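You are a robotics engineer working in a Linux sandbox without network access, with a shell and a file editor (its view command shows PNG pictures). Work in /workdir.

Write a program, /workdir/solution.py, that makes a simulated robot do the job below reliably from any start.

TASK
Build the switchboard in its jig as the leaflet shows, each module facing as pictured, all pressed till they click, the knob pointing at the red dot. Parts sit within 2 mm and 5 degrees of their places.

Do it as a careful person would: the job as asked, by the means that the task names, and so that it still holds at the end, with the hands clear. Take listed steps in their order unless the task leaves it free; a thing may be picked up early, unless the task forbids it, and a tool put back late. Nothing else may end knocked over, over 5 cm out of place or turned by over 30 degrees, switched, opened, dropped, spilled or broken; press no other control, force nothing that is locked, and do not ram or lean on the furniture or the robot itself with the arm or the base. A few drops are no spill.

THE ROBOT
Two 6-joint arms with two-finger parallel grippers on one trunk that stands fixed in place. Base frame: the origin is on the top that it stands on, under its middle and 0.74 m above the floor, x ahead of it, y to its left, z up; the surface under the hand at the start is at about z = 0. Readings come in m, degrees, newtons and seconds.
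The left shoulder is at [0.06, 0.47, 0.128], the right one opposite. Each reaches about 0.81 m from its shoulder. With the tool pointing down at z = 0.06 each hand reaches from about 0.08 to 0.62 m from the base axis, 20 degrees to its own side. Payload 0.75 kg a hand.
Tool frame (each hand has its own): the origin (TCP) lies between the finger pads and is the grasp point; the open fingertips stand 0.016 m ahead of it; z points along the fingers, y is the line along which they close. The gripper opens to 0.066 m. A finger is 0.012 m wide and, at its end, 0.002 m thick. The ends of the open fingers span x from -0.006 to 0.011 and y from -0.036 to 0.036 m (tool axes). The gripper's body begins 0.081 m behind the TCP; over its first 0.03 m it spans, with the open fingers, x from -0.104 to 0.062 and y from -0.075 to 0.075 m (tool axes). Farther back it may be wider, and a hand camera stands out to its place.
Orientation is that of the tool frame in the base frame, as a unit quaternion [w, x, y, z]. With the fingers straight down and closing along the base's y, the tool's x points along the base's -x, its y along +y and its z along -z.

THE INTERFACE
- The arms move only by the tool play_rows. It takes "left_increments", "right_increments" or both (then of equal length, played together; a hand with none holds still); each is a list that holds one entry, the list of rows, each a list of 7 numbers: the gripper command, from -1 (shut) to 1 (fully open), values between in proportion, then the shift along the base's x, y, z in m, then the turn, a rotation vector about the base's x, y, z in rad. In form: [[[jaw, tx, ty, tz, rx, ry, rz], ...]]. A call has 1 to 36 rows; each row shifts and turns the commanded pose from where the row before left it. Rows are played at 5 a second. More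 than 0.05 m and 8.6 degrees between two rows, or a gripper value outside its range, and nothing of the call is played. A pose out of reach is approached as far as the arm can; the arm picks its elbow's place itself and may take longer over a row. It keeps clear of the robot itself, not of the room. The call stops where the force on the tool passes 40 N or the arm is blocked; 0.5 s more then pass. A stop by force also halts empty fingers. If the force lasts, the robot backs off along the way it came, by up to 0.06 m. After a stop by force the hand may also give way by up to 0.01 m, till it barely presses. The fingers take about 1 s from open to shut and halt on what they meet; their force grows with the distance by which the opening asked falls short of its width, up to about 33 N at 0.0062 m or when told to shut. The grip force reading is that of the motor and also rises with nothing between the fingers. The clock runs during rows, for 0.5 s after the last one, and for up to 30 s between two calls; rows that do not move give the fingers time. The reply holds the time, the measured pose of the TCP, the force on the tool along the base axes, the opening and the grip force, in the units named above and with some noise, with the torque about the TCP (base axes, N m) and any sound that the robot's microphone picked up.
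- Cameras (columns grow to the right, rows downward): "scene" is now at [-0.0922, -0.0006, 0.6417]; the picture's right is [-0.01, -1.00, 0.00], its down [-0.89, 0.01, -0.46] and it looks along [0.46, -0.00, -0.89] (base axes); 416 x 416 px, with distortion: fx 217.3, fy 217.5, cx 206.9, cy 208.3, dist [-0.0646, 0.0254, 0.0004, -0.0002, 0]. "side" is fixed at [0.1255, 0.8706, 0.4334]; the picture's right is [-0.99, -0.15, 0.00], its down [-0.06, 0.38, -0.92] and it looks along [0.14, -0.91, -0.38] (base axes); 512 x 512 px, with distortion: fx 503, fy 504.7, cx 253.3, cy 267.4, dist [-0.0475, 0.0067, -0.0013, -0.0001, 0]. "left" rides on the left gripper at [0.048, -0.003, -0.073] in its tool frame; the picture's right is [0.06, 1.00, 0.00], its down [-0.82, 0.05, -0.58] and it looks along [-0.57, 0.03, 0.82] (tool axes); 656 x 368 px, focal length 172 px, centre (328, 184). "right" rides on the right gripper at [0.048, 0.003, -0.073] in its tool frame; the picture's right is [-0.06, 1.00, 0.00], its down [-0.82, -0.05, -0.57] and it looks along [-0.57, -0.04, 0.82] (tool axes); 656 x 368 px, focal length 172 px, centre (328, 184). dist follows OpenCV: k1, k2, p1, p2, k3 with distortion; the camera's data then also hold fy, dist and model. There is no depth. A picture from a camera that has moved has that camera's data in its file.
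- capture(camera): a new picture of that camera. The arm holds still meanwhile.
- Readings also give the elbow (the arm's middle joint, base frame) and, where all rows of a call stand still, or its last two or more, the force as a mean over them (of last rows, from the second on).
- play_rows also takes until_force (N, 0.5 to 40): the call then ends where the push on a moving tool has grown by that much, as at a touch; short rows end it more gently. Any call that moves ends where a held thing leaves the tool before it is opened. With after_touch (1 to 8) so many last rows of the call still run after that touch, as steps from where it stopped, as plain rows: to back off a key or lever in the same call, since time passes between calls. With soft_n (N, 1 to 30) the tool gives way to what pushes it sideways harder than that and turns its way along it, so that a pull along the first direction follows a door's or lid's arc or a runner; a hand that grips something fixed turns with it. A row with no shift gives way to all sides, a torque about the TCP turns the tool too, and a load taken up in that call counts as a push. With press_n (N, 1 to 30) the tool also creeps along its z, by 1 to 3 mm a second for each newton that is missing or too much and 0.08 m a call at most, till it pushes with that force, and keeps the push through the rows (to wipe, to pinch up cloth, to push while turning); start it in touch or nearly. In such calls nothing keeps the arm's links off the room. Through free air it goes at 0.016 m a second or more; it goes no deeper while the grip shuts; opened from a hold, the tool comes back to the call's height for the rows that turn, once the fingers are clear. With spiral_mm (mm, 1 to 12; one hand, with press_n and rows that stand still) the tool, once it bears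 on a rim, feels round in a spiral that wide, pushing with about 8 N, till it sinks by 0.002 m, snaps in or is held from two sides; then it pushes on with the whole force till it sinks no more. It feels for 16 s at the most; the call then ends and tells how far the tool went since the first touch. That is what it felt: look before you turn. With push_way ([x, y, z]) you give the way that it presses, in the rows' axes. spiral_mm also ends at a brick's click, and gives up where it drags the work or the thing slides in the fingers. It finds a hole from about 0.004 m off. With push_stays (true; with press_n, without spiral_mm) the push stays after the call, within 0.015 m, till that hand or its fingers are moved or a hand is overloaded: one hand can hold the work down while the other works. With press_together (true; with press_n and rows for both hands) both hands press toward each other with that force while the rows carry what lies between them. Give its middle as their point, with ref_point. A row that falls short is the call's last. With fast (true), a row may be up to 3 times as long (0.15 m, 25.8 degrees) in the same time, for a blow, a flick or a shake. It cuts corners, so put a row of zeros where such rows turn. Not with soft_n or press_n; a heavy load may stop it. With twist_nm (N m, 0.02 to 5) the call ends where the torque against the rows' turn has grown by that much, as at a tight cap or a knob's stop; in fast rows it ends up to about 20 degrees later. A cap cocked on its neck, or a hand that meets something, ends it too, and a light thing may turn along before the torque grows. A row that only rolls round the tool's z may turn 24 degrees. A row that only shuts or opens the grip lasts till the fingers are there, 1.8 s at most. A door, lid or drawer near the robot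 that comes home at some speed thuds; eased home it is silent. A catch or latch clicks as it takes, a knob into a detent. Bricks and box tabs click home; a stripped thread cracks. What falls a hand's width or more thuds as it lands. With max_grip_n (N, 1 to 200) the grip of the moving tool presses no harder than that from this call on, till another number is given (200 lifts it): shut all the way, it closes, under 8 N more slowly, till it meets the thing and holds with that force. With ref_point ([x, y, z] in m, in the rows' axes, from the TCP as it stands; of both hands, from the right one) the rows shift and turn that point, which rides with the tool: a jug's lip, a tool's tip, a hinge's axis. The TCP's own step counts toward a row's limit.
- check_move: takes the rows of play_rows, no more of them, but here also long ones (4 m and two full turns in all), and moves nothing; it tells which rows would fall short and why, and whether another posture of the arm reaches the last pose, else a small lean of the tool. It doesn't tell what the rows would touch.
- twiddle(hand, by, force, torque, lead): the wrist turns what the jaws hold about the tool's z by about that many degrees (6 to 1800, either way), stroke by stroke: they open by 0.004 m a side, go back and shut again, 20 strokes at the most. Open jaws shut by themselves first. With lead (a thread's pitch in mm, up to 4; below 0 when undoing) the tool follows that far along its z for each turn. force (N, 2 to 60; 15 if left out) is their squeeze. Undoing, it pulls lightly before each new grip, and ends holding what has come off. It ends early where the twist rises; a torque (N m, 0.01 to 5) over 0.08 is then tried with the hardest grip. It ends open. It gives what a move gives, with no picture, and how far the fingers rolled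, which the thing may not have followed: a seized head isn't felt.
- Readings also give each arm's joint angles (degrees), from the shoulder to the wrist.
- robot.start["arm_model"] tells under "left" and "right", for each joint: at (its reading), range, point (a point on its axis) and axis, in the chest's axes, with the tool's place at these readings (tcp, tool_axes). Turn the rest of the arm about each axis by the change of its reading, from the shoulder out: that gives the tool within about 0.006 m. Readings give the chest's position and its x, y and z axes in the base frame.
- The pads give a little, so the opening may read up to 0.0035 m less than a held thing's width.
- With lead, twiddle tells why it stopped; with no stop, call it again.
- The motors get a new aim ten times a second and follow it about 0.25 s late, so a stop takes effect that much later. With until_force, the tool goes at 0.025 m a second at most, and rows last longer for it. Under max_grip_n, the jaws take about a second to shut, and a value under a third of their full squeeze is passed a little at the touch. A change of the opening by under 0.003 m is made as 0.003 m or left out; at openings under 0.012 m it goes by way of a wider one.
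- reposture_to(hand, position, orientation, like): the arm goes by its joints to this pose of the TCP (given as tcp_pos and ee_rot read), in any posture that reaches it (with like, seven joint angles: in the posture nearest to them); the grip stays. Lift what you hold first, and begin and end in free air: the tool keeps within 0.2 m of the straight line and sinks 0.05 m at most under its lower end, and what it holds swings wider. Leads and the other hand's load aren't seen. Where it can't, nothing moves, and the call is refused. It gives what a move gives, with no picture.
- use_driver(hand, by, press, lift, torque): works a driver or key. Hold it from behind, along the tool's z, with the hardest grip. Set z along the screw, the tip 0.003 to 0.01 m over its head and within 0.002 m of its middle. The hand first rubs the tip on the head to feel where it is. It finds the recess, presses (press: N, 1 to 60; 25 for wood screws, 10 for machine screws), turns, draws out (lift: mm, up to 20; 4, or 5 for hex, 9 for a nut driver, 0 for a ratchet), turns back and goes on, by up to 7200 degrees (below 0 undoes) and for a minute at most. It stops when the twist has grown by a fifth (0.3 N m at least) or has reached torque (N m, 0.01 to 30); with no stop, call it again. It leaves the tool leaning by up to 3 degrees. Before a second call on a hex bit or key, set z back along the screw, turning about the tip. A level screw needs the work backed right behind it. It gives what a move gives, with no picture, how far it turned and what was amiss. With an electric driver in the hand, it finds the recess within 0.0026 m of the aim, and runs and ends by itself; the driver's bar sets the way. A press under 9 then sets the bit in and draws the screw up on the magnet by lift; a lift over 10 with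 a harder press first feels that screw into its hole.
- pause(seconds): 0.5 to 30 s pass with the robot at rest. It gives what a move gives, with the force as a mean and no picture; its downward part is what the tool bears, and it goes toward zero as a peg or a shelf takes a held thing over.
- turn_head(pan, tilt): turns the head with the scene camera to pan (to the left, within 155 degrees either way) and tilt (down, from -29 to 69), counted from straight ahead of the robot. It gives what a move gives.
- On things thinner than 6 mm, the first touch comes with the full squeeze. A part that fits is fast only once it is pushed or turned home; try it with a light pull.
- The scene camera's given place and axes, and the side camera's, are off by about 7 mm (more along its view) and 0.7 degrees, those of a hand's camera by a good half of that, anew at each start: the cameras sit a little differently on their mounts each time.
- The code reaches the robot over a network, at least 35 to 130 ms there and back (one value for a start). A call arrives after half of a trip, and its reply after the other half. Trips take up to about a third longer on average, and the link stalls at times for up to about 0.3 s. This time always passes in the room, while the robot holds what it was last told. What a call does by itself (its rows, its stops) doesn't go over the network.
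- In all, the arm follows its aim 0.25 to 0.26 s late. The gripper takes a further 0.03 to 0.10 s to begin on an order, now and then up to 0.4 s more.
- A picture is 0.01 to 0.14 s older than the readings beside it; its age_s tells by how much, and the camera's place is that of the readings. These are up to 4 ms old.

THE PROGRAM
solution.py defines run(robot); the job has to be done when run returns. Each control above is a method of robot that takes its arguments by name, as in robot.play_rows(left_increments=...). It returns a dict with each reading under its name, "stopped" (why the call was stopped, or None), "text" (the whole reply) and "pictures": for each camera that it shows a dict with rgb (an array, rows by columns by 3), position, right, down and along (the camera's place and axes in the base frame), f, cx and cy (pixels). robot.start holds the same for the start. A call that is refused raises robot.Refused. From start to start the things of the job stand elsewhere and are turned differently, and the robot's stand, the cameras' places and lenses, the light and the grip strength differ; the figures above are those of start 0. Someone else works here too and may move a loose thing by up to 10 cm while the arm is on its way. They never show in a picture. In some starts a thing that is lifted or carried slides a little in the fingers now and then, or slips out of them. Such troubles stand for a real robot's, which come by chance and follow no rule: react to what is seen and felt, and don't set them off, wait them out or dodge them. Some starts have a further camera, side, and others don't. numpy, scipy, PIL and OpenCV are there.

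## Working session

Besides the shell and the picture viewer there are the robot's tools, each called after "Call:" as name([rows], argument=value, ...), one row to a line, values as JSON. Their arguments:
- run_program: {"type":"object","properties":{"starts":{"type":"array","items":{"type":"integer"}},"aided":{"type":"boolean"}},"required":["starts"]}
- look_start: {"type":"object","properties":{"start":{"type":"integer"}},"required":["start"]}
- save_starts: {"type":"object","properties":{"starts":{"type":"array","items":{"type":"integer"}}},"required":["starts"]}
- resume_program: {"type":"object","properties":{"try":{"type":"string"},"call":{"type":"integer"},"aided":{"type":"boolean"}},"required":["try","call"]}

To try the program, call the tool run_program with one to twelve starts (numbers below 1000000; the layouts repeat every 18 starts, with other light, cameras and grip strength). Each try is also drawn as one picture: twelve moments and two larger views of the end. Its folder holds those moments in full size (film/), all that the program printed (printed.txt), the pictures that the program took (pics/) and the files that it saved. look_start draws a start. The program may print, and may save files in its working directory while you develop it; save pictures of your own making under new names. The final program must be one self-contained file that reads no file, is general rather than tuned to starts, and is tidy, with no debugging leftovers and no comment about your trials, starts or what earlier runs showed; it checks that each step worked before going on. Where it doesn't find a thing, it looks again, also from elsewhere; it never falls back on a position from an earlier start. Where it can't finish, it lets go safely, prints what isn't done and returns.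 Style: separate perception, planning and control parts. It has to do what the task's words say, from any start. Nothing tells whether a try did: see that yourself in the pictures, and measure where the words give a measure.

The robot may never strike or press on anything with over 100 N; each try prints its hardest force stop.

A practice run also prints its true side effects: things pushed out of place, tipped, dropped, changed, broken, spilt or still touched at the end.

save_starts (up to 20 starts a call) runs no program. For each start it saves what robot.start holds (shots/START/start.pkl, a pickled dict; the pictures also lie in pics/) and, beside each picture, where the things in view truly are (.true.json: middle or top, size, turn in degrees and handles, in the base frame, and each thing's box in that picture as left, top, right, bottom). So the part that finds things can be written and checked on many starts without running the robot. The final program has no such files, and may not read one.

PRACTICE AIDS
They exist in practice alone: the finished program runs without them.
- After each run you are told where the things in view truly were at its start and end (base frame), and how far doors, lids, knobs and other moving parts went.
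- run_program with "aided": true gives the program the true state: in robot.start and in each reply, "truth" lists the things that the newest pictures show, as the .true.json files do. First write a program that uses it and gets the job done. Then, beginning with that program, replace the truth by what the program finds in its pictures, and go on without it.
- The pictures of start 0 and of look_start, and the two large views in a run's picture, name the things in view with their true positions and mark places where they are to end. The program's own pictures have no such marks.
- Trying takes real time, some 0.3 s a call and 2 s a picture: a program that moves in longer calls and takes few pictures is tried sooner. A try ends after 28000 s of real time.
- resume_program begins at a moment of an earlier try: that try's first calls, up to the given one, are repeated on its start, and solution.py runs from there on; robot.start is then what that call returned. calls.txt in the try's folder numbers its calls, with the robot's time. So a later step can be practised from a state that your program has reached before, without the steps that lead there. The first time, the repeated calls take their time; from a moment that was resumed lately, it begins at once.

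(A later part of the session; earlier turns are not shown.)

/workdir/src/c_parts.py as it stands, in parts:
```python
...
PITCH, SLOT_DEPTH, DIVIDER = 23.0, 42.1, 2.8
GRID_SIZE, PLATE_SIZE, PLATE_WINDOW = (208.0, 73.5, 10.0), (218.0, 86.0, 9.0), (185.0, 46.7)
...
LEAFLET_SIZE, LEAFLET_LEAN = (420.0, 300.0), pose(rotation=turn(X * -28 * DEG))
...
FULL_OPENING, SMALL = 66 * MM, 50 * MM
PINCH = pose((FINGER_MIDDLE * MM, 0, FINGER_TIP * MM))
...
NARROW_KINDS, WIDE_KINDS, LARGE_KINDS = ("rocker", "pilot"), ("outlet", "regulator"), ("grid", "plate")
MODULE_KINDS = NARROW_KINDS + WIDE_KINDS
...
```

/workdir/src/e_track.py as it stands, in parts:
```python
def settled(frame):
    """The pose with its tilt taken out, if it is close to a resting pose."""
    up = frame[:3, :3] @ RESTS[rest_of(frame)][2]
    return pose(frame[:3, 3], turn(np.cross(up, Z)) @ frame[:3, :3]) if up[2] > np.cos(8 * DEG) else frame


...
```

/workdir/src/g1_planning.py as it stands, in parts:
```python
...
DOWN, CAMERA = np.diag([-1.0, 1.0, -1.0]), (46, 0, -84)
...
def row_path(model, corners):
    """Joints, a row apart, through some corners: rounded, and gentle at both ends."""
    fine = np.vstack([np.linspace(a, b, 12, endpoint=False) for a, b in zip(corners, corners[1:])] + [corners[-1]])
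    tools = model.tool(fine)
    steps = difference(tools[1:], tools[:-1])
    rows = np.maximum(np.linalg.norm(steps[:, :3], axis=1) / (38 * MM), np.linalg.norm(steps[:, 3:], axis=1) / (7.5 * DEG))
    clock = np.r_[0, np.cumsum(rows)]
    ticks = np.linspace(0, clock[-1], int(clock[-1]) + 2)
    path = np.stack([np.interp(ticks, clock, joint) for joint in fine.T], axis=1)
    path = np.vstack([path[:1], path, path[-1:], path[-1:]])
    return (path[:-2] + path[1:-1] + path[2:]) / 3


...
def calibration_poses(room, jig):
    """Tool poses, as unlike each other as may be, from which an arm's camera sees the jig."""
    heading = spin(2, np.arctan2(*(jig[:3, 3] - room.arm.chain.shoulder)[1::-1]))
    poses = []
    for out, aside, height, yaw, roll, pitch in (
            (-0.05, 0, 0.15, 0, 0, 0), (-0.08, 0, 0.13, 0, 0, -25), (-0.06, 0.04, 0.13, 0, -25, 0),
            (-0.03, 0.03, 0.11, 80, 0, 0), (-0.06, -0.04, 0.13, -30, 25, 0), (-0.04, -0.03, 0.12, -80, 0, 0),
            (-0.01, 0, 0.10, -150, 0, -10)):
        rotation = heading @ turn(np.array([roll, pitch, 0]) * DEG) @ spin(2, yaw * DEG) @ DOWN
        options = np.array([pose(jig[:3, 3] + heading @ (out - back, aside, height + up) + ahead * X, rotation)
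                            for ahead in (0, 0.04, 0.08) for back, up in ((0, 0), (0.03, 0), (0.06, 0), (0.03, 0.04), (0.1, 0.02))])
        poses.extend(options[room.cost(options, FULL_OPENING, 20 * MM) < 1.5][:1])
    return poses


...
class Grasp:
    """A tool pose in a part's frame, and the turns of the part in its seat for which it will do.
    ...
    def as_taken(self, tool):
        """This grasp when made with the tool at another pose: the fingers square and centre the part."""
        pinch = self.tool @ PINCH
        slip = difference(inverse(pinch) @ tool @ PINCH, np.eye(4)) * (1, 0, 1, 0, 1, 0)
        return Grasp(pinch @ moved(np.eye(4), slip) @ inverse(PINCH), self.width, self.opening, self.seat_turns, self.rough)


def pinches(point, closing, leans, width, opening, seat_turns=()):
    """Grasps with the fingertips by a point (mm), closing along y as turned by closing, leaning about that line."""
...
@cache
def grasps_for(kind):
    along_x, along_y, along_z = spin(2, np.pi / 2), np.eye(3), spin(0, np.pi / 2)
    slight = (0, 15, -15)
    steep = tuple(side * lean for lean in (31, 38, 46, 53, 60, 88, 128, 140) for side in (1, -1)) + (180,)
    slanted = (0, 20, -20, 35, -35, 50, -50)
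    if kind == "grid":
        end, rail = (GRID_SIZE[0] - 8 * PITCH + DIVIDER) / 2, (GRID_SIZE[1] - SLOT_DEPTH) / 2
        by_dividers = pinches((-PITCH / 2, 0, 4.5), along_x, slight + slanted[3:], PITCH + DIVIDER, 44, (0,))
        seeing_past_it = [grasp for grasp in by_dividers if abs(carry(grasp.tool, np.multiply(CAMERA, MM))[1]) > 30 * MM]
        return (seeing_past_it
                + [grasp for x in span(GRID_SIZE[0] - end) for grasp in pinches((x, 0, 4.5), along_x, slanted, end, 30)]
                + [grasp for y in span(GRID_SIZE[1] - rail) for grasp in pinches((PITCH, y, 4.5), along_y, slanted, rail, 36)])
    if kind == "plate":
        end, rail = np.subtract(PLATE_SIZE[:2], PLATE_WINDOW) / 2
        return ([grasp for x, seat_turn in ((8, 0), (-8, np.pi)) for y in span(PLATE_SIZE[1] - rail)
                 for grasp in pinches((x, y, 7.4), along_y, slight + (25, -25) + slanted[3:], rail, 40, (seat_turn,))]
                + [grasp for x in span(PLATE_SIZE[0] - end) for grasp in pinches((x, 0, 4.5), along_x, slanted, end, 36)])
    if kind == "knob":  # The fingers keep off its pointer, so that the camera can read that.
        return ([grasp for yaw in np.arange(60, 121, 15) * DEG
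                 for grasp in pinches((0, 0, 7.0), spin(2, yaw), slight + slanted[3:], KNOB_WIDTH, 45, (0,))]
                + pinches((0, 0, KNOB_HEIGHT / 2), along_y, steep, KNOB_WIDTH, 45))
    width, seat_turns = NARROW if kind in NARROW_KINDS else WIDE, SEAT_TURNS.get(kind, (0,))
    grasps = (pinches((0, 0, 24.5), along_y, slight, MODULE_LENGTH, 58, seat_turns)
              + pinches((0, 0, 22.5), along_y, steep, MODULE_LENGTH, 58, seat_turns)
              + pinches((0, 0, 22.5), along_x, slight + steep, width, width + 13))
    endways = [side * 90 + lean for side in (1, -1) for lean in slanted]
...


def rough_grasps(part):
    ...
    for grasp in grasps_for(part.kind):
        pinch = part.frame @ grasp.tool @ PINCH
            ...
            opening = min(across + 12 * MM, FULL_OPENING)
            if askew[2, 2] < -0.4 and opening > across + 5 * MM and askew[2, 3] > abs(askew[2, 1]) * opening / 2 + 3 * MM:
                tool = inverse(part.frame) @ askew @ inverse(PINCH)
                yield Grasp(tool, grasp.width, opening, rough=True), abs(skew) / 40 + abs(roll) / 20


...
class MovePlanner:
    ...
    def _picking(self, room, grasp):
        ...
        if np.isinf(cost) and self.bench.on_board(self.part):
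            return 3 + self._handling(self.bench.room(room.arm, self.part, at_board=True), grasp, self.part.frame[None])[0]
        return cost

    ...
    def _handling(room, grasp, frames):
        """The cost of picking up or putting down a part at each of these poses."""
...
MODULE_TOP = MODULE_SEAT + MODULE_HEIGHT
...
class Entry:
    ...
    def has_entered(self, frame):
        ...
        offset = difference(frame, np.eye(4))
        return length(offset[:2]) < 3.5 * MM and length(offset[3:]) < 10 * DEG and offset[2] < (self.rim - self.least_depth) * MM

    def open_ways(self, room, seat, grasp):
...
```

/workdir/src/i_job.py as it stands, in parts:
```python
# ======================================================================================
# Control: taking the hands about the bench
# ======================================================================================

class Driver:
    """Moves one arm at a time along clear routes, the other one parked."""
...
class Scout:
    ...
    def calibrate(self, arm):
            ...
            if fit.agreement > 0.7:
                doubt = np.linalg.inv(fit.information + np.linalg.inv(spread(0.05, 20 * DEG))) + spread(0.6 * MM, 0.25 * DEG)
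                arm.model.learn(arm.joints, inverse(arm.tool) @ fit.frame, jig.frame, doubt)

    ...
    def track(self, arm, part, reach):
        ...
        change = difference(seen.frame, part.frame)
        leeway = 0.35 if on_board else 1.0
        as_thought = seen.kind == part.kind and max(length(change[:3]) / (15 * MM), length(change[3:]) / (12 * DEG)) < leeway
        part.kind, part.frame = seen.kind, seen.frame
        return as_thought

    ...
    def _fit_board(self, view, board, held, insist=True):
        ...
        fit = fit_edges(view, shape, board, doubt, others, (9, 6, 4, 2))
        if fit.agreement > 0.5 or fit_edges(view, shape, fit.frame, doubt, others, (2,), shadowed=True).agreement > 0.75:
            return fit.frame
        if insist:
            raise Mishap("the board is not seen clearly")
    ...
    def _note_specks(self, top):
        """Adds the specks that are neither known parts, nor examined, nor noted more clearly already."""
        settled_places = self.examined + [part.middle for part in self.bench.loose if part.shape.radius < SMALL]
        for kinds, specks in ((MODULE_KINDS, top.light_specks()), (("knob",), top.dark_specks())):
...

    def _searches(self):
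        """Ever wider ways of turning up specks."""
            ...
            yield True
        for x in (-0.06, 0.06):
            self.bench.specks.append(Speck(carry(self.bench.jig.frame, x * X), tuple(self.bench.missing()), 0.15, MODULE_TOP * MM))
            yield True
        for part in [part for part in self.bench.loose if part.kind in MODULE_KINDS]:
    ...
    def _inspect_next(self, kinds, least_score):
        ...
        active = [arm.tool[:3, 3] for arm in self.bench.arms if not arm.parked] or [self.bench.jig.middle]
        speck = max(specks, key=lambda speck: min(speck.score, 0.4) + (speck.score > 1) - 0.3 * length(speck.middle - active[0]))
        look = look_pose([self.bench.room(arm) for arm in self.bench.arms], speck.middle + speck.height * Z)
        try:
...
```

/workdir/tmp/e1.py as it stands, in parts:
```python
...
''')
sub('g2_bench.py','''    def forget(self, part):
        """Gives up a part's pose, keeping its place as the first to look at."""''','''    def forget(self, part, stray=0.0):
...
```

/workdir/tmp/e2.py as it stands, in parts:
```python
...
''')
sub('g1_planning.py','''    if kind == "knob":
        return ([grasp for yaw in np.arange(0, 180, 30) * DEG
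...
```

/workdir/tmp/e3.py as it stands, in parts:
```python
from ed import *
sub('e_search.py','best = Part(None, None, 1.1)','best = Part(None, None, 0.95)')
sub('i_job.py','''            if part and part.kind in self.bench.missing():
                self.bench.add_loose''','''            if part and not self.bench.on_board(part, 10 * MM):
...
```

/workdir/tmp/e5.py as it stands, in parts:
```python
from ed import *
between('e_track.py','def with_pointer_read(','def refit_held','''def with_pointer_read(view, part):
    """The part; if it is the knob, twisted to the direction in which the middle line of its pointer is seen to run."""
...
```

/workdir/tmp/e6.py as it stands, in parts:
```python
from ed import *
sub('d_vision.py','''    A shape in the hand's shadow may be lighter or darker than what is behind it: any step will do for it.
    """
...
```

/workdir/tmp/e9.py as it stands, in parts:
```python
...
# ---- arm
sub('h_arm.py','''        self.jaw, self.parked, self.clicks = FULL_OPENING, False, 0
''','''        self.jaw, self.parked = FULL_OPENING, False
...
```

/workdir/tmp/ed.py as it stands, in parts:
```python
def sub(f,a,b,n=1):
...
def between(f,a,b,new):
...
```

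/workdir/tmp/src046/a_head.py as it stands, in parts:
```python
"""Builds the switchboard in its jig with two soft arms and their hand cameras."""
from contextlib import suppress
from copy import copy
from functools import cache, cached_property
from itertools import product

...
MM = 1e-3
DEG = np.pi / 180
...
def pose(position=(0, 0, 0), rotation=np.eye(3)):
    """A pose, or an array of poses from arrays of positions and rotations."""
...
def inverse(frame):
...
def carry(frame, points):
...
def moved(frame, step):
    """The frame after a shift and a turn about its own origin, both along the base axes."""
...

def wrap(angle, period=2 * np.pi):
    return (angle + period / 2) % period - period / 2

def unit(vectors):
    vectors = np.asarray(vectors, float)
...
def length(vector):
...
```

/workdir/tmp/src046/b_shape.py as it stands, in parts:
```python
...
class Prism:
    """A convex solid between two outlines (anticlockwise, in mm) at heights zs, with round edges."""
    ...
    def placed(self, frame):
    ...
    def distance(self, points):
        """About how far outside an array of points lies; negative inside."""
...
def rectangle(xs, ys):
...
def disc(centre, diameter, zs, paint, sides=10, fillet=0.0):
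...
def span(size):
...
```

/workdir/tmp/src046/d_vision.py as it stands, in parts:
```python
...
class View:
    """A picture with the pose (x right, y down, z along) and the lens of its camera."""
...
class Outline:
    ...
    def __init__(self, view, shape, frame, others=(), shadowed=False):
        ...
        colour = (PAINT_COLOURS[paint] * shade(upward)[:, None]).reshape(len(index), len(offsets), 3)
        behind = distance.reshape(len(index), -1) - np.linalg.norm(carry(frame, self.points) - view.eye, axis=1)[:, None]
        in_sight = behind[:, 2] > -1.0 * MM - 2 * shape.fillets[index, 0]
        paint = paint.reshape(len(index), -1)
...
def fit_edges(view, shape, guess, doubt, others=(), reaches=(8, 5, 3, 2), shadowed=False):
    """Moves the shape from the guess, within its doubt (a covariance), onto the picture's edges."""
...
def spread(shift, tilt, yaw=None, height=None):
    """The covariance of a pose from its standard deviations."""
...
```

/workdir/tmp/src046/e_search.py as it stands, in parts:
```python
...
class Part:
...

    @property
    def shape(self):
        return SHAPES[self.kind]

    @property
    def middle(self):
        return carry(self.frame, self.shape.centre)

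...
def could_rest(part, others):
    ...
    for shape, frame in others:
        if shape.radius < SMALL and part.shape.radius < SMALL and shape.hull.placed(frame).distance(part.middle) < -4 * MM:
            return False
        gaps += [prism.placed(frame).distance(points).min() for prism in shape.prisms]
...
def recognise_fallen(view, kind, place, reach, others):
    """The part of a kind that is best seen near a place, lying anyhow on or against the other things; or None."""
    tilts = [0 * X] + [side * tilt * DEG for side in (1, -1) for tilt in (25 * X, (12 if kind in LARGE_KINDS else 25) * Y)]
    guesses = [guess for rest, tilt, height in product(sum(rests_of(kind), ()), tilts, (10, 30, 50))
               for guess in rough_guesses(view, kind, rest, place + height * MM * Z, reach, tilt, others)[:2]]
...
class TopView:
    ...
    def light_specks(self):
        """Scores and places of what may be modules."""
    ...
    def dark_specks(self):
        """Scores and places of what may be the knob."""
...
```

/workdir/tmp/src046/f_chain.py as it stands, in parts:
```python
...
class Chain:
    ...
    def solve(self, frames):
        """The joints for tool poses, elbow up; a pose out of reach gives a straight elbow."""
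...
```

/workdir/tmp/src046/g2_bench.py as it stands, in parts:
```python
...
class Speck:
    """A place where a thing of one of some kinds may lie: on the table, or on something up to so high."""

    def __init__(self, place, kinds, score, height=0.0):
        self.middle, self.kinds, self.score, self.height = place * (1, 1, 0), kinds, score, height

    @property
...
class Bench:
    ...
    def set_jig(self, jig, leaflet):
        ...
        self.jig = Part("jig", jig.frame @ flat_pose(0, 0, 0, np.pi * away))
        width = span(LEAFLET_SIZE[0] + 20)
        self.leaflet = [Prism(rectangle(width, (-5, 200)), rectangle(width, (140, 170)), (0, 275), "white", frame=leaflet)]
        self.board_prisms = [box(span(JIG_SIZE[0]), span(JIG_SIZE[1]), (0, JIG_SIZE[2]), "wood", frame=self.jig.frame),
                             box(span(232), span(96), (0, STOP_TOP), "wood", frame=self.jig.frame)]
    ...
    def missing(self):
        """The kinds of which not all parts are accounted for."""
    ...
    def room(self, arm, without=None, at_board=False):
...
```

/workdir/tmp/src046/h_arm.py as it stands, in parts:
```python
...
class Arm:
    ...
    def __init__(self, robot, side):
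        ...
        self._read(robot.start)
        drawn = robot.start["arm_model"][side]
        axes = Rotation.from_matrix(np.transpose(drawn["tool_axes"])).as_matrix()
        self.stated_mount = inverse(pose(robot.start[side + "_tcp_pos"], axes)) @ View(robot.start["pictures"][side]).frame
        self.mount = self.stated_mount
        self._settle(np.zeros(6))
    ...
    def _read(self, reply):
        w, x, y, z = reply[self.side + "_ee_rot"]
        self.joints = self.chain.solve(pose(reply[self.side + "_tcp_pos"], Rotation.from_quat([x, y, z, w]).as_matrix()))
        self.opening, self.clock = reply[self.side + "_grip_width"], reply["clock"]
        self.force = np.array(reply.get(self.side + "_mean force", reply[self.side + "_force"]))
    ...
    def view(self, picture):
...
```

```bash
cd /workdir/tmp; python3 - <<'E'
from ed import *
between('a_head.py','def wrap(','def unit(','')
sub('a_head.py','"""Builds the switchboard in its jig with two soft arms and their hand cameras."""',
'''"""Builds the switchboard in its jig with two soft arms and their hand cameras.

Perception fits models of the parts to the pictures. Planning chooses arms, grasps, routes and ways into the
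seats. Control carries the moves out and checks each by sight, by the fingers' opening and by the latches' clicks.
"""''')
sub('d_vision.py','''        behind = distance.reshape(len(index), -1) - np.linalg.norm(carry(frame, self.points) - view.eye, axis=1)[:, None]
''','''        own_distance = np.linalg.norm(carry(frame, self.points) - view.eye, axis=1, keepdims=True)
        behind = distance.reshape(len(index), -1) - own_distance
''')
sub('e_search.py','''        if shape.radius < SMALL and part.shape.radius < SMALL and shape.hull.placed(frame).distance(part.middle) < -4 * MM:
''','''        if max(shape.radius, part.shape.radius) < SMALL and shape.hull.placed(frame).distance(part.middle) < -4 * MM:
''')
sub('e_search.py','''    tilts = [0 * X] + [side * tilt * DEG for side in (1, -1) for tilt in (25 * X, (12 if kind in LARGE_KINDS else 25) * Y)]
''','''    leans = 25 * DEG * X, (12 if kind in LARGE_KINDS else 25) * DEG * Y
    tilts = [0 * X] + [side * lean for side in (1, -1) for lean in leans]
''')
sub('e_track.py','def settled(frame):','''# ======================================================================================
# Perception: following things that are known to be near a pose
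# ======================================================================================

def settled(frame):''')
sub('g1_planning.py','''    rows = np.maximum(np.linalg.norm(steps[:, :3], axis=1) / (38 * MM), np.linalg.norm(steps[:, 3:], axis=1) / (7.5 * DEG))
''','''    rows = np.max(np.linalg.norm(steps.reshape(-1, 2, 3), axis=2) / (38 * MM, 7.5 * DEG), axis=1)
''')
sub('g1_planning.py','''    poses = []
    for out, aside''','''    poses, retreats = [], ((0, 0), (0.03, 0), (0.06, 0), (0.03, 0.04), (0.1, 0.02))
    for out, aside''')
sub('g1_planning.py','''for back, up in ((0, 0), (0.03, 0), (0.06, 0), (0.03, 0.04), (0.1, 0.02))])''','''for back, up in retreats])''')
sub('g1_planning.py','''        return Grasp(pinch @ moved(np.eye(4), slip) @ inverse(PINCH), self.width, self.opening, self.seat_turns, self.rough)
''','''        taken = pinch @ moved(np.eye(4), slip) @ inverse(PINCH)
        return Grasp(taken, self.width, self.opening, self.seat_turns, self.rough)
''')
between('g1_planning.py','''    if kind == "grid":
        end, rail''','''    if kind == "knob":  # The fingers''','''    if kind == "grid":
        end, rail = (GRID_SIZE[0] - 8 * PITCH + DIVIDER) / 2, (GRID_SIZE[1] - SLOT_DEPTH) / 2
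        ends, rails = span(GRID_SIZE[0] - end), span(GRID_SIZE[1] - rail)
        by_dividers = pinches((-PITCH / 2, 0, 4.5), along_x, slight + slanted[3:], PITCH + DIVIDER, 44, (0,))
        return ([grasp for grasp in by_dividers if abs(carry(grasp.tool, np.multiply(CAMERA, MM))[1]) > 30 * MM]
                + [grasp for x in ends for grasp in pinches((x, 0, 4.5), along_x, slanted, end, 30)]
                + [grasp for y in rails for grasp in pinches((PITCH, y, 4.5), along_y, slanted, rail, 36)])
    if kind == "plate":
        end, rail = np.subtract(PLATE_SIZE[:2], PLATE_WINDOW) / 2
        ends, rails = span(PLATE_SIZE[0] - end), span(PLATE_SIZE[1] - rail)
        return ([grasp for x, seat_turn in ((8, 0), (-8, np.pi)) for y in rails
                 for grasp in pinches((x, y, 7.4), along_y, slight + (25, -25) + slanted[3:], rail, 40, (seat_turn,))]
                + [grasp for x in ends for grasp in pinches((x, 0, 4.5), along_x, slanted, end, 36)])
''')
sub('g1_planning.py','''def grasps_for(kind):
''','''def grasps_for(kind):
    """The planned grasps of a kind. Those for seating let the camera see past the part to the board."""
''')
sub('g1_planning.py','''            if askew[2, 2] < -0.4 and opening > across + 5 * MM and askew[2, 3] > abs(askew[2, 1]) * opening / 2 + 3 * MM:
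''','''            over_table = askew[2, 3] - abs(askew[2, 1]) * opening / 2
            if askew[2, 2] < -0.4 and opening > across + 5 * MM and over_table > 3 * MM:
''')
sub('g1_planning.py','''            return 3 + self._handling(self.bench.room(room.arm, self.part, at_board=True), grasp, self.part.frame[None])[0]
''','''            brushing = self.bench.room(room.arm, self.part, at_board=True)
            return 3 + self._handling(brushing, grasp, self.part.frame[None])[0]
''')
sub('g1_planning.py','''        return length(offset[:2]) < 3.5 * MM and length(offset[3:]) < 10 * DEG and offset[2] < (self.rim - self.least_depth) * MM
''','''        in_line = length(offset[:2]) < 3.5 * MM and length(offset[3:]) < 10 * DEG
        return in_line and offset[2] < (self.rim - self.least_depth) * MM
''')
sub('g2_bench.py','''        width = span(LEAFLET_SIZE[0] + 20)
        self.leaflet = [Prism(rectangle(width, (-5, 200)), rectangle(width, (140, 170)), (0, 275), "white", frame=leaflet)]
''','''        foot, ridge = (rectangle(span(LEAFLET_SIZE[0] + 20), depth) for depth in ((-5, 200), (140, 170)))
        self.leaflet = [Prism(foot, ridge, (0, 275), "white", frame=leaflet)]
''')
sub('h_arm.py','''        drawn = robot.start["arm_model"][side]
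        axes = Rotation.from_matrix(np.transpose(drawn["tool_axes"])).as_matrix()
        self.stated_mount = inverse(pose(robot.start[side + "_tcp_pos"], axes)) @ View(robot.start["pictures"][side]).frame
''','''        axes = Rotation.from_matrix(np.transpose(robot.start["arm_model"][side]["tool_axes"])).as_matrix()
        camera = View(robot.start["pictures"][side]).frame
        self.stated_mount = inverse(pose(robot.start[side + "_tcp_pos"], axes)) @ camera
''')
sub('h_arm.py','''        self.joints = self.chain.solve(pose(reply[self.side + "_tcp_pos"], Rotation.from_quat([x, y, z, w]).as_matrix()))
''','''        rotation = Rotation.from_quat([x, y, z, w]).as_matrix()
        self.joints = self.chain.solve(pose(reply[self.side + "_tcp_pos"], rotation))
''')
sub('i_job.py','''                doubt = np.linalg.inv(fit.information + np.linalg.inv(spread(0.05, 20 * DEG))) + spread(0.6 * MM, 0.25 * DEG)
''','''                information = fit.information + np.linalg.inv(spread(0.05, 20 * DEG))
                doubt = np.linalg.inv(information) + spread(0.6 * MM, 0.25 * DEG)
''')
sub('i_job.py','''        leeway = 0.35 if on_board else 1.0
        as_thought = seen.kind == part.kind and max(length(change[:3]) / (15 * MM), length(change[3:]) / (12 * DEG)) < leeway
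''','''        surprise = max(length(change[:3]) / (15 * MM), length(change[3:]) / (12 * DEG))
        as_thought = seen.kind == part.kind and surprise < (0.35 if on_board else 1.0)
''')
sub('i_job.py','''        if fit.agreement > 0.5 or fit_edges(view, shape, fit.frame, doubt, others, (2,), shadowed=True).agreement > 0.75:
            return fit.frame
''','''        if fit.agreement > 0.5:
            return fit.frame
        if fit_edges(view, shape, fit.frame, doubt, others, (2,), shadowed=True).agreement > 0.75:
            return fit.frame
''')
between('i_job.py','''        settled_places = self.examined''','''    def _searches(self):''','''        known = self.examined + [part.middle for part in self.bench.loose if part.shape.radius < SMALL]
        for kinds, specks in ((MODULE_KINDS, top.light_specks()), (("knob",), top.dark_specks())):
            for score, place in specks:
                twins = [speck for speck in self.bench.specks
                         if speck.kinds == kinds and length(speck.middle - place) < 0.035]
                is_new = all(length((other - place)[:2]) > 0.028 for other in known)
                if is_new and all(twin.score < score for twin in twins):
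                    self.bench.specks = [speck for speck in self.bench.specks if speck not in twins]
                    self.bench.specks.append(Speck(place, kinds, min(score, 1.0)))

''')
sub('i_job.py','''        for x in (-0.06, 0.06):
            self.bench.specks.append(Speck(carry(self.bench.jig.frame, x * X), tuple(self.bench.missing()), 0.15, MODULE_TOP * MM))
''','''        for place in carry(self.bench.jig.frame, [-0.06 * X, 0.06 * X]):
            self.bench.specks.append(Speck(place, tuple(self.bench.missing()), 0.15, MODULE_TOP * MM))
''')
sub('i_job.py','''        speck = max(specks, key=lambda speck: min(speck.score, 0.4) + (speck.score > 1) - 0.3 * length(speck.middle - active[0]))
''','''        speck = max(specks, key=lambda speck: speck.promise - 0.3 * length(speck.middle - active[0]))
''')
sub('g2_bench.py','''    """A place where a thing of one of some kinds may lie: on the table, or on something up to so high."""
''','''    """A place where a thing of one of some kinds may lie: on the table, or on something up to so high.

    Its score, up to 1, tells how clearly a picture showed it; a higher one, that a part has been seen there.
    """
''')
sub('g2_bench.py','''    @property
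    def hull(self):
        return disc(''','''    @property
    def promise(self):
        return min(self.score, 0.4) + (self.score > 1)

    @property
    def hull(self):
        return disc(''')
E
cd ..; awk 'length>120 {print FILENAME":"FNR": "length": "$0}' src/*.py; ./b.sh
```

```text
(no output)
```

Call:
run_program(starts=[161,162,163,164,165,166,167,168,169,170,171,172])

```text
start 161: the program ran to its end; ended at 662 s after 400 calls; force stops 0; side effects: none; picture: runs/050_start161/film.png
truly, at the start (base frame, m): module grid middle [0.146, 0.301, 0.005], turned -8.0 degrees; pilot light middle [0.239, -0.223, 0.011], turned 4.0 degrees; rocker switch middle [0.227, -0.037, 0.011], turned 150.0 degrees; rocker switch middle [0.212, -0.375, 0.011], turned -88.0 degrees; rocker switch middle [0.259, -0.137, 0.011], turned 177.0 degrees; fan regulator middle [0.408, -0.363, 0.019], turned 123.0 degrees; outlet module middle [0.392, -0.247, 0.015], turned -84.0 degrees; regulator knob middle [0.33, -0.135, 0.007], turned -175.0 degrees; face plate middle [0.401, 0.403, 0.005], turned -90.0 degrees; switchboard leaflet middle [0.582, -0.069, 0.133], turned -98.0 degrees
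truly, at the end (base frame, m): module grid middle [0.338, 0.071, 0.035], turned -90.0 degrees; pilot light middle [0.338, 0.151, 0.038], turned -90.0 degrees; rocker switch middle [0.338, 0.128, 0.039], turned -90.0 degrees; rocker switch middle [0.338, 0.082, 0.039], turned -90.0 degrees; rocker switch middle [0.338, 0.105, 0.039], turned -90.0 degrees; fan regulator middle [0.338, 0.048, 0.041], turned -90.0 degrees; outlet module middle [0.338, 0.002, 0.037], turned -90.0 degrees; regulator knob middle [0.338, 0.048, 0.059], turned -91.0 degrees; face plate middle [0.338, 0.071, 0.045], turned 90.0 degrees
Mishap: the knob is not where it was

start 162: the program ran to its end; ended at 659 s after 422 calls; force stops 0; side effects: none; picture: runs/050_start162/film.png
truly, at the start (base frame, m): module grid middle [0.228, 0.242, 0.005], turned 94.0 degrees; pilot light middle [0.222, -0.102, 0.011], turned -67.0 degrees; rocker switch middle [0.31, -0.195, 0.011], turned -166.0 degrees; rocker switch middle [0.371, -0.369, 0.011], turned -105.0 degrees; rocker switch middle [0.471, -0.176, 0.011], turned -147.0 degrees; fan regulator middle [0.13, -0.191, 0.019], turned 57.0 degrees; outlet module middle [0.192, -0.292, 0.015], turned 153.0 degrees; regulator knob middle [0.404, -0.284, 0.007], turned -153.0 degrees; face plate middle [0.48, 0.301, 0.005], turned -120.0 degrees; switchboard leaflet middle [0.633, -0.078, 0.133], turned -95.0 degrees
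truly, at the end (base frame, m): module grid middle [0.338, -0.03, 0.035], turned -90.0 degrees; pilot light middle [0.338, 0.05, 0.038], turned -90.0 degrees; rocker switch middle [0.338, 0.004, 0.039], turned -90.0 degrees; rocker switch middle [0.338, -0.019, 0.039], turned -90.0 degrees; rocker switch middle [0.338, 0.027, 0.039], turned -90.0 degrees; fan regulator middle [0.338, -0.053, 0.041], turned -90.0 degrees; outlet module middle [0.338, -0.099, 0.037], turned -90.0 degrees; regulator knob middle [0.338, -0.053, 0.059], turned -90.0 degrees; face plate middle [0.338, -0.03, 0.045], turned -90.0 degrees
Mishap: the left arm was stopped

start 163: the program ran to its end; ended at 597 s after 376 calls; force stops 0; side effects: none; picture: runs/050_start163/film.png
truly, at the start (base frame, m): module grid middle [0.196, 0.241, 0.005], turned 167.0 degrees; pilot light middle [0.445, -0.025, 0.011], turned -74.0 degrees; rocker switch middle [0.175, -0.074, 0.011], turned -167.0 degrees; rocker switch middle [0.185, -0.318, 0.011], turned -54.0 degrees; rocker switch middle [0.344, -0.167, 0.011], turned -36.0 degrees; fan regulator middle [0.272, -0.401, 0.019], turned 167.0 degrees; outlet module middle [0.329, -0.26, 0.015], turned -13.0 degrees; regulator knob middle [0.413, -0.182, 0.007], turned 56.0 degrees; face plate middle [0.437, 0.157, 0.005], turned 84.0 degrees; switchboard leaflet middle [0.62, 0.029, 0.133], turned -86.0 degrees
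truly, at the end (base frame, m): module grid middle [0.287, 0.021, 0.035], turned -90.0 degrees; pilot light middle [0.287, 0.101, 0.038], turned -90.0 degrees; rocker switch middle [0.287, 0.078, 0.039], turned -90.0 degrees; rocker switch middle [0.287, 0.032, 0.039], turned -90.0 degrees; rocker switch middle [0.287, 0.055, 0.039], turned -90.0 degrees; fan regulator middle [0.288, -0.002, 0.041], turned -90.0 degrees; outlet module middle [0.288, -0.048, 0.037], turned -90.0 degrees; regulator knob middle [0.288, -0.002, 0.059], turned -90.0 degrees; face plate middle [0.287, 0.021, 0.045], turned 90.0 degrees

start 164: the program ran to its end; ended at 861 s after 500 calls; force stops 0; side effects: none; picture: runs/050_start164/film.png
truly, at the start (base frame, m): module grid middle [0.069, 0.174, 0.005], turned 154.0 degrees; pilot light middle [0.268, -0.388, 0.011], turned -140.0 degrees; rocker switch middle [0.083, -0.11, 0.011], turned 6.0 degrees; rocker switch middle [0.191, -0.29, 0.011], turned -50.0 degrees; rocker switch middle [0.294, -0.226, 0.011], turned 91.0 degrees; fan regulator middle [0.363, -0.273, 0.019], turned -118.0 degrees; outlet module middle [0.212, -0.143, 0.015], turned -109.0 degrees; regulator knob middle [0.357, 0.072, 0.007], turned 76.0 degrees; face plate middle [0.416, 0.39, 0.005], turned -73.0 degrees; switchboard leaflet middle [0.524, 0.012, 0.133], turned -89.0 degrees
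truly, at the end (base frame, m): module grid middle [0.238, 0.07, 0.035], turned -90.0 degrees; pilot light middle [0.238, 0.151, 0.038], turned 90.0 degrees; rocker switch middle [0.238, 0.128, 0.039], turned -90.0 degrees; rocker switch middle [0.238, 0.082, 0.039], turned -89.0 degrees; rocker switch middle [0.238, 0.105, 0.039], turned -90.0 degrees; fan regulator middle [0.238, 0.047, 0.041], turned -90.0 degrees; outlet module middle [0.238, 0.001, 0.037], turned -90.0 degrees; regulator knob middle [0.238, 0.047, 0.059], turned -90.0 degrees; face plate middle [0.238, 0.07, 0.045], turned -90.0 degrees
Mishap: the pilot is not held fit for seating
Mishap: the left arm was stopped
Mishap: the knob is not where it was

start 165: the program ran to its end; ended at 715 s after 463 calls; force stops 0; side effects: none; picture: runs/050_start165/film.png
truly, at the start (base frame, m): module grid middle [0.2, 0.296, 0.005], turned -65.0 degrees; pilot light middle [0.122, -0.296, 0.011], turned 2.0 degrees; rocker switch middle [0.366, -0.257, 0.011], turned -89.0 degrees; rocker switch middle [0.217, -0.415, 0.011], turned 94.0 degrees; rocker switch middle [0.211, -0.216, 0.011], turned -56.0 degrees; fan regulator middle [0.392, -0.529, 0.019], turned -63.0 degrees; outlet module middle [0.44, -0.306, 0.015], turned -18.0 degrees; regulator knob middle [0.43, -0.187, 0.007], turned 59.0 degrees; face plate middle [0.55, 0.262, 0.005], turned 4.0 degrees; switchboard leaflet middle [0.623, -0.145, 0.133], turned -95.0 degrees
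truly, at the end (base frame, m): module grid middle [0.338, -0.08, 0.035], turned -90.0 degrees; pilot light middle [0.338, 0.0, 0.038], turned 90.0 degrees; rocker switch middle [0.338, -0.023, 0.039], turned -90.0 degrees; rocker switch middle [0.338, -0.069, 0.039], turned -90.0 degrees; rocker switch middle [0.338, -0.046, 0.039], turned -90.0 degrees; fan regulator middle [0.338, -0.103, 0.041], turned -90.0 degrees; outlet module middle [0.338, -0.149, 0.037], turned -90.0 degrees; regulator knob middle [0.338, -0.103, 0.059], turned -90.0 degrees; face plate middle [0.338, -0.08, 0.045], turned -90.0 degrees; green spool middle [0.449, 0.79, 0.031], turned -180.0 degrees

start 166: the program ran to its end; ended at 646 s after 407 calls; force stops 0; side effects: none; picture: runs/050_start166/film.png
truly, at the start (base frame, m): module grid middle [0.145, 0.244, 0.005], turned -19.0 degrees; pilot light middle [0.137, -0.208, 0.011], turned -85.0 degrees; rocker switch middle [0.29, -0.17, 0.011], turned -114.0 degrees; rocker switch middle [0.343, -0.444, 0.011], turned 135.0 degrees; rocker switch middle [0.425, -0.031, 0.011], turned 82.0 degrees; fan regulator middle [0.206, 0.012, 0.019], turned 76.0 degrees; outlet module middle [0.366, -0.272, 0.015], turned 111.0 degrees; regulator knob middle [0.45, -0.155, 0.007], turned -162.0 degrees; face plate middle [0.414, 0.338, 0.005], turned 59.0 degrees; switchboard leaflet middle [0.653, 0.086, 0.133], turned -85.0 degrees
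truly, at the end (base frame, m): module grid middle [0.338, 0.021, 0.035], turned -90.0 degrees; pilot light middle [0.338, 0.101, 0.038], turned 90.0 degrees; rocker switch middle [0.338, 0.078, 0.039], turned -89.0 degrees; rocker switch middle [0.338, 0.032, 0.039], turned -90.0 degrees; rocker switch middle [0.338, 0.055, 0.039], turned -89.0 degrees; fan regulator middle [0.338, -0.002, 0.041], turned -90.0 degrees; outlet module middle [0.338, -0.048, 0.037], turned -90.0 degrees; regulator knob middle [0.338, -0.002, 0.059], turned -89.0 degrees; face plate middle [0.338, 0.021, 0.045], turned -90.0 degrees

start 167: the program ran to its end; ended at 727 s after 454 calls; force stops 0; side effects: none; picture: runs/050_start167/film.png
truly, at the start (base frame, m): module grid middle [0.097, 0.235, 0.005], turned -168.0 degrees; pilot light middle [0.21, 0.078, 0.011], turned -172.0 degrees; rocker switch middle [0.168, -0.053, 0.011], turned -122.0 degrees; rocker switch middle [0.237, -0.376, 0.011], turned 10.0 degrees; rocker switch middle [0.233, -0.103, 0.011], turned -166.0 degrees; fan regulator middle [0.351, -0.291, 0.019], turned -108.0 degrees; outlet module middle [0.388, -0.127, 0.015], turned -83.0 degrees; regulator knob middle [0.316, -0.09, 0.007], turned -91.0 degrees; face plate middle [0.401, 0.225, 0.005], turned 98.0 degrees; switchboard leaflet middle [0.604, -0.003, 0.133], turned -98.0 degrees
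truly, at the end (base frame, m): module grid middle [0.288, 0.07, 0.035], turned -90.0 degrees; pilot light middle [0.288, 0.15, 0.038], turned -90.0 degrees; rocker switch middle [0.288, 0.127, 0.039], turned -89.0 degrees; rocker switch middle [0.288, 0.081, 0.039], turned -90.0 degrees; rocker switch middle [0.288, 0.104, 0.039], turned -90.0 degrees; fan regulator middle [0.288, 0.047, 0.041], turned -90.0 degrees; outlet module middle [0.288, 0.001, 0.037], turned -90.0 degrees; regulator knob middle [0.288, 0.047, 0.059], turned -90.0 degrees; face plate middle [0.288, 0.07, 0.045], turned -90.0 degrees

start 168: the program ran to its end; ended at 609 s after 391 calls; force stops 0; side effects: none; picture: runs/050_start168/film.png
truly, at the start (base frame, m): module grid middle [0.231, 0.401, 0.005], turned -132.0 degrees; pilot light middle [0.03, -0.123, 0.011], turned -174.0 degrees; rocker switch middle [0.129, -0.082, 0.011], turned 111.0 degrees; rocker switch middle [0.187, -0.176, 0.011], turned -10.0 degrees; rocker switch middle [0.289, -0.159, 0.011], turned 21.0 degrees; fan regulator middle [0.404, -0.062, 0.019], turned -171.0 degrees; outlet module middle [0.343, -0.274, 0.015], turned -165.0 degrees; regulator knob middle [0.39, -0.172, 0.007], turned 109.0 degrees; face plate middle [0.459, 0.342, 0.005], turned -6.0 degrees; switchboard leaflet middle [0.584, -0.003, 0.133], turned -99.0 degrees
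truly, at the end (base frame, m): module grid middle [0.287, 0.02, 0.035], turned -90.0 degrees; pilot light middle [0.287, 0.1, 0.038], turned -90.0 degrees; rocker switch middle [0.287, 0.031, 0.039], turned -90.0 degrees; rocker switch middle [0.287, 0.054, 0.039], turned -90.0 degrees; rocker switch middle [0.287, 0.077, 0.039], turned -90.0 degrees; fan regulator middle [0.288, -0.003, 0.041], turned -90.0 degrees; outlet module middle [0.288, -0.049, 0.037], turned -90.0 degrees; regulator knob middle [0.288, -0.003, 0.059], turned -91.0 degrees; face plate middle [0.287, 0.02, 0.045], turned -90.0 degrees
Mishap: the rocker is not where it was

start 169: the program ran to its end; ended at 776 s after 487 calls; force stops 0; side effects: none; picture: runs/050_start169/film.png
truly, at the start (base frame, m): module grid middle [0.17, 0.204, 0.005], turned -129.0 degrees; pilot light middle [0.377, -0.432, 0.011], turned -154.0 degrees; rocker switch middle [0.174, -0.065, 0.011], turned 14.0 degrees; rocker switch middle [0.008, -0.333, 0.011], turned -99.0 degrees; rocker switch middle [0.2, -0.181, 0.011], turned 111.0 degrees; fan regulator middle [0.212, -0.355, 0.019], turned -54.0 degrees; outlet module middle [0.31, -0.34, 0.015], turned 9.0 degrees; regulator knob middle [0.378, -0.188, 0.007], turned 84.0 degrees; face plate middle [0.47, 0.24, 0.005], turned -54.0 degrees; switchboard leaflet middle [0.586, -0.166, 0.133], turned -93.0 degrees
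truly, at the end (base frame, m): module grid middle [0.288, -0.08, 0.035], turned -90.0 degrees; pilot light middle [0.288, 0.0, 0.038], turned 90.0 degrees; rocker switch middle [0.288, -0.046, 0.039], turned -90.0 degrees; rocker switch middle [0.288, -0.069, 0.039], turned -90.0 degrees; rocker switch middle [0.288, -0.023, 0.039], turned -90.0 degrees; fan regulator middle [0.288, -0.103, 0.041], turned -90.0 degrees; outlet module middle [0.288, -0.149, 0.037], turned -90.0 degrees; regulator knob middle [0.288, -0.103, 0.059], turned -88.0 degrees; face plate middle [0.288, -0.08, 0.045], turned -90.0 degrees; green spool middle [0.399, 0.79, 0.031], turned -180.0 degrees; red spool middle [0.399, 0.84, 0.031], turned -180.0 degrees
Mishap: the knob is not where it was

start 170: the program ran to its end; ended at 622 s after 395 calls; force stops 0; side effects: none; picture: runs/050_start170/film.png
truly, at the start (base frame, m): module grid middle [0.094, 0.157, 0.005], turned 89.0 degrees; pilot light middle [0.127, -0.075, 0.011], turned -176.0 degrees; rocker switch middle [0.049, -0.137, 0.011], turned -25.0 degrees; rocker switch middle [0.269, -0.365, 0.011], turned 90.0 degrees; rocker switch middle [0.336, -0.21, 0.011], turned -113.0 degrees; fan regulator middle [0.422, -0.355, 0.019], turned 161.0 degrees; outlet module middle [0.183, -0.37, 0.015], turned 7.0 degrees; regulator knob middle [0.417, -0.279, 0.007], turned -131.0 degrees; face plate middle [0.371, 0.297, 0.005], turned 135.0 degrees; switchboard leaflet middle [0.558, -0.087, 0.133], turned -88.0 degrees
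truly, at the end (base frame, m): module grid middle [0.238, -0.08, 0.035], turned -90.0 degrees; pilot light middle [0.238, 0.001, 0.038], turned 91.0 degrees; rocker switch middle [0.238, -0.045, 0.039], turned -90.0 degrees; rocker switch middle [0.238, -0.068, 0.039], turned -90.0 degrees; rocker switch middle [0.238, -0.022, 0.039], turned -90.0 degrees; fan regulator middle [0.238, -0.103, 0.041], turned -89.0 degrees; outlet module middle [0.238, -0.149, 0.037], turned -90.0 degrees; regulator knob middle [0.238, -0.103, 0.059], turned -90.0 degrees; face plate middle [0.238, -0.08, 0.045], turned 90.0 degrees; green spool middle [0.349, 0.79, 0.031], turned -180.0 degrees; red spool middle [0.349, 0.84, 0.031], turned 180.0 degrees

start 171: the program ran to its end; ended at 668 s after 407 calls; force stops 0; side effects: none; picture: runs/050_start171/film.png
truly, at the start (base frame, m): module grid middle [0.164, 0.186, 0.005], turned 77.0 degrees; pilot light middle [0.48, -0.114, 0.011], turned -93.0 degrees; rocker switch middle [0.224, -0.164, 0.011], turned 78.0 degrees; rocker switch middle [0.163, -0.299, 0.011], turned 64.0 degrees; rocker switch middle [0.34, -0.184, 0.011], turned 94.0 degrees; fan regulator middle [0.354, -0.287, 0.019], turned -69.0 degrees; outlet module middle [0.453, -0.288, 0.015], turned -87.0 degrees; regulator knob middle [0.407, -0.17, 0.007], turned 67.0 degrees; face plate middle [0.38, 0.411, 0.005], turned -107.0 degrees; switchboard leaflet middle [0.646, 0.035, 0.133], turned -93.0 degrees
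truly, at the end (base frame, m): module grid middle [0.337, 0.02, 0.035], turned -90.0 degrees; pilot light middle [0.337, 0.101, 0.038], turned -90.0 degrees; rocker switch middle [0.337, 0.055, 0.039], turned -89.0 degrees; rocker switch middle [0.337, 0.032, 0.039], turned -90.0 degrees; rocker switch middle [0.337, 0.078, 0.039], turned -90.0 degrees; fan regulator middle [0.338, -0.003, 0.041], turned -90.0 degrees; outlet module middle [0.338, -0.049, 0.037], turned -90.0 degrees; regulator knob middle [0.338, -0.003, 0.059], turned -90.0 degrees; face plate middle [0.337, 0.02, 0.045], turned 90.0 degrees

start 172: the program ran to its end; ended at 611 s after 397 calls; force stops 0; side effects: none; picture: runs/050_start172/film.png
truly, at the start (base frame, m): module grid middle [0.15, 0.081, 0.005], turned 79.0 degrees; pilot light middle [0.279, -0.337, 0.011], turned 148.0 degrees; rocker switch middle [0.22, -0.203, 0.011], turned 132.0 degrees; rocker switch middle [0.129, -0.341, 0.011], turned 54.0 degrees; rocker switch middle [0.322, -0.171, 0.011], turned 98.0 degrees; fan regulator middle [0.479, -0.334, 0.019], turned -92.0 degrees; outlet module middle [0.404, -0.238, 0.015], turned -117.0 degrees; regulator knob middle [0.486, -0.257, 0.007], turned 142.0 degrees; face plate middle [0.473, 0.422, 0.005], turned -50.0 degrees; switchboard leaflet middle [0.636, -0.046, 0.133], turned -94.0 degrees
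truly, at the end (base frame, m): module grid middle [0.338, 0.02, 0.035], turned -90.0 degrees; pilot light middle [0.338, 0.101, 0.038], turned -90.0 degrees; rocker switch middle [0.338, 0.055, 0.039], turned -90.0 degrees; rocker switch middle [0.338, 0.032, 0.039], turned -90.0 degrees; rocker switch middle [0.338, 0.078, 0.039], turned -90.0 degrees; fan regulator middle [0.338, -0.003, 0.041], turned -90.0 degrees; outlet module middle [0.338, -0.049, 0.037], turned -90.0 degrees; regulator knob middle [0.338, -0.003, 0.059], turned -89.0 degrees; face plate middle [0.338, 0.02, 0.045], turned 90.0 degrees
Mishap: the pilot is not where it was
```

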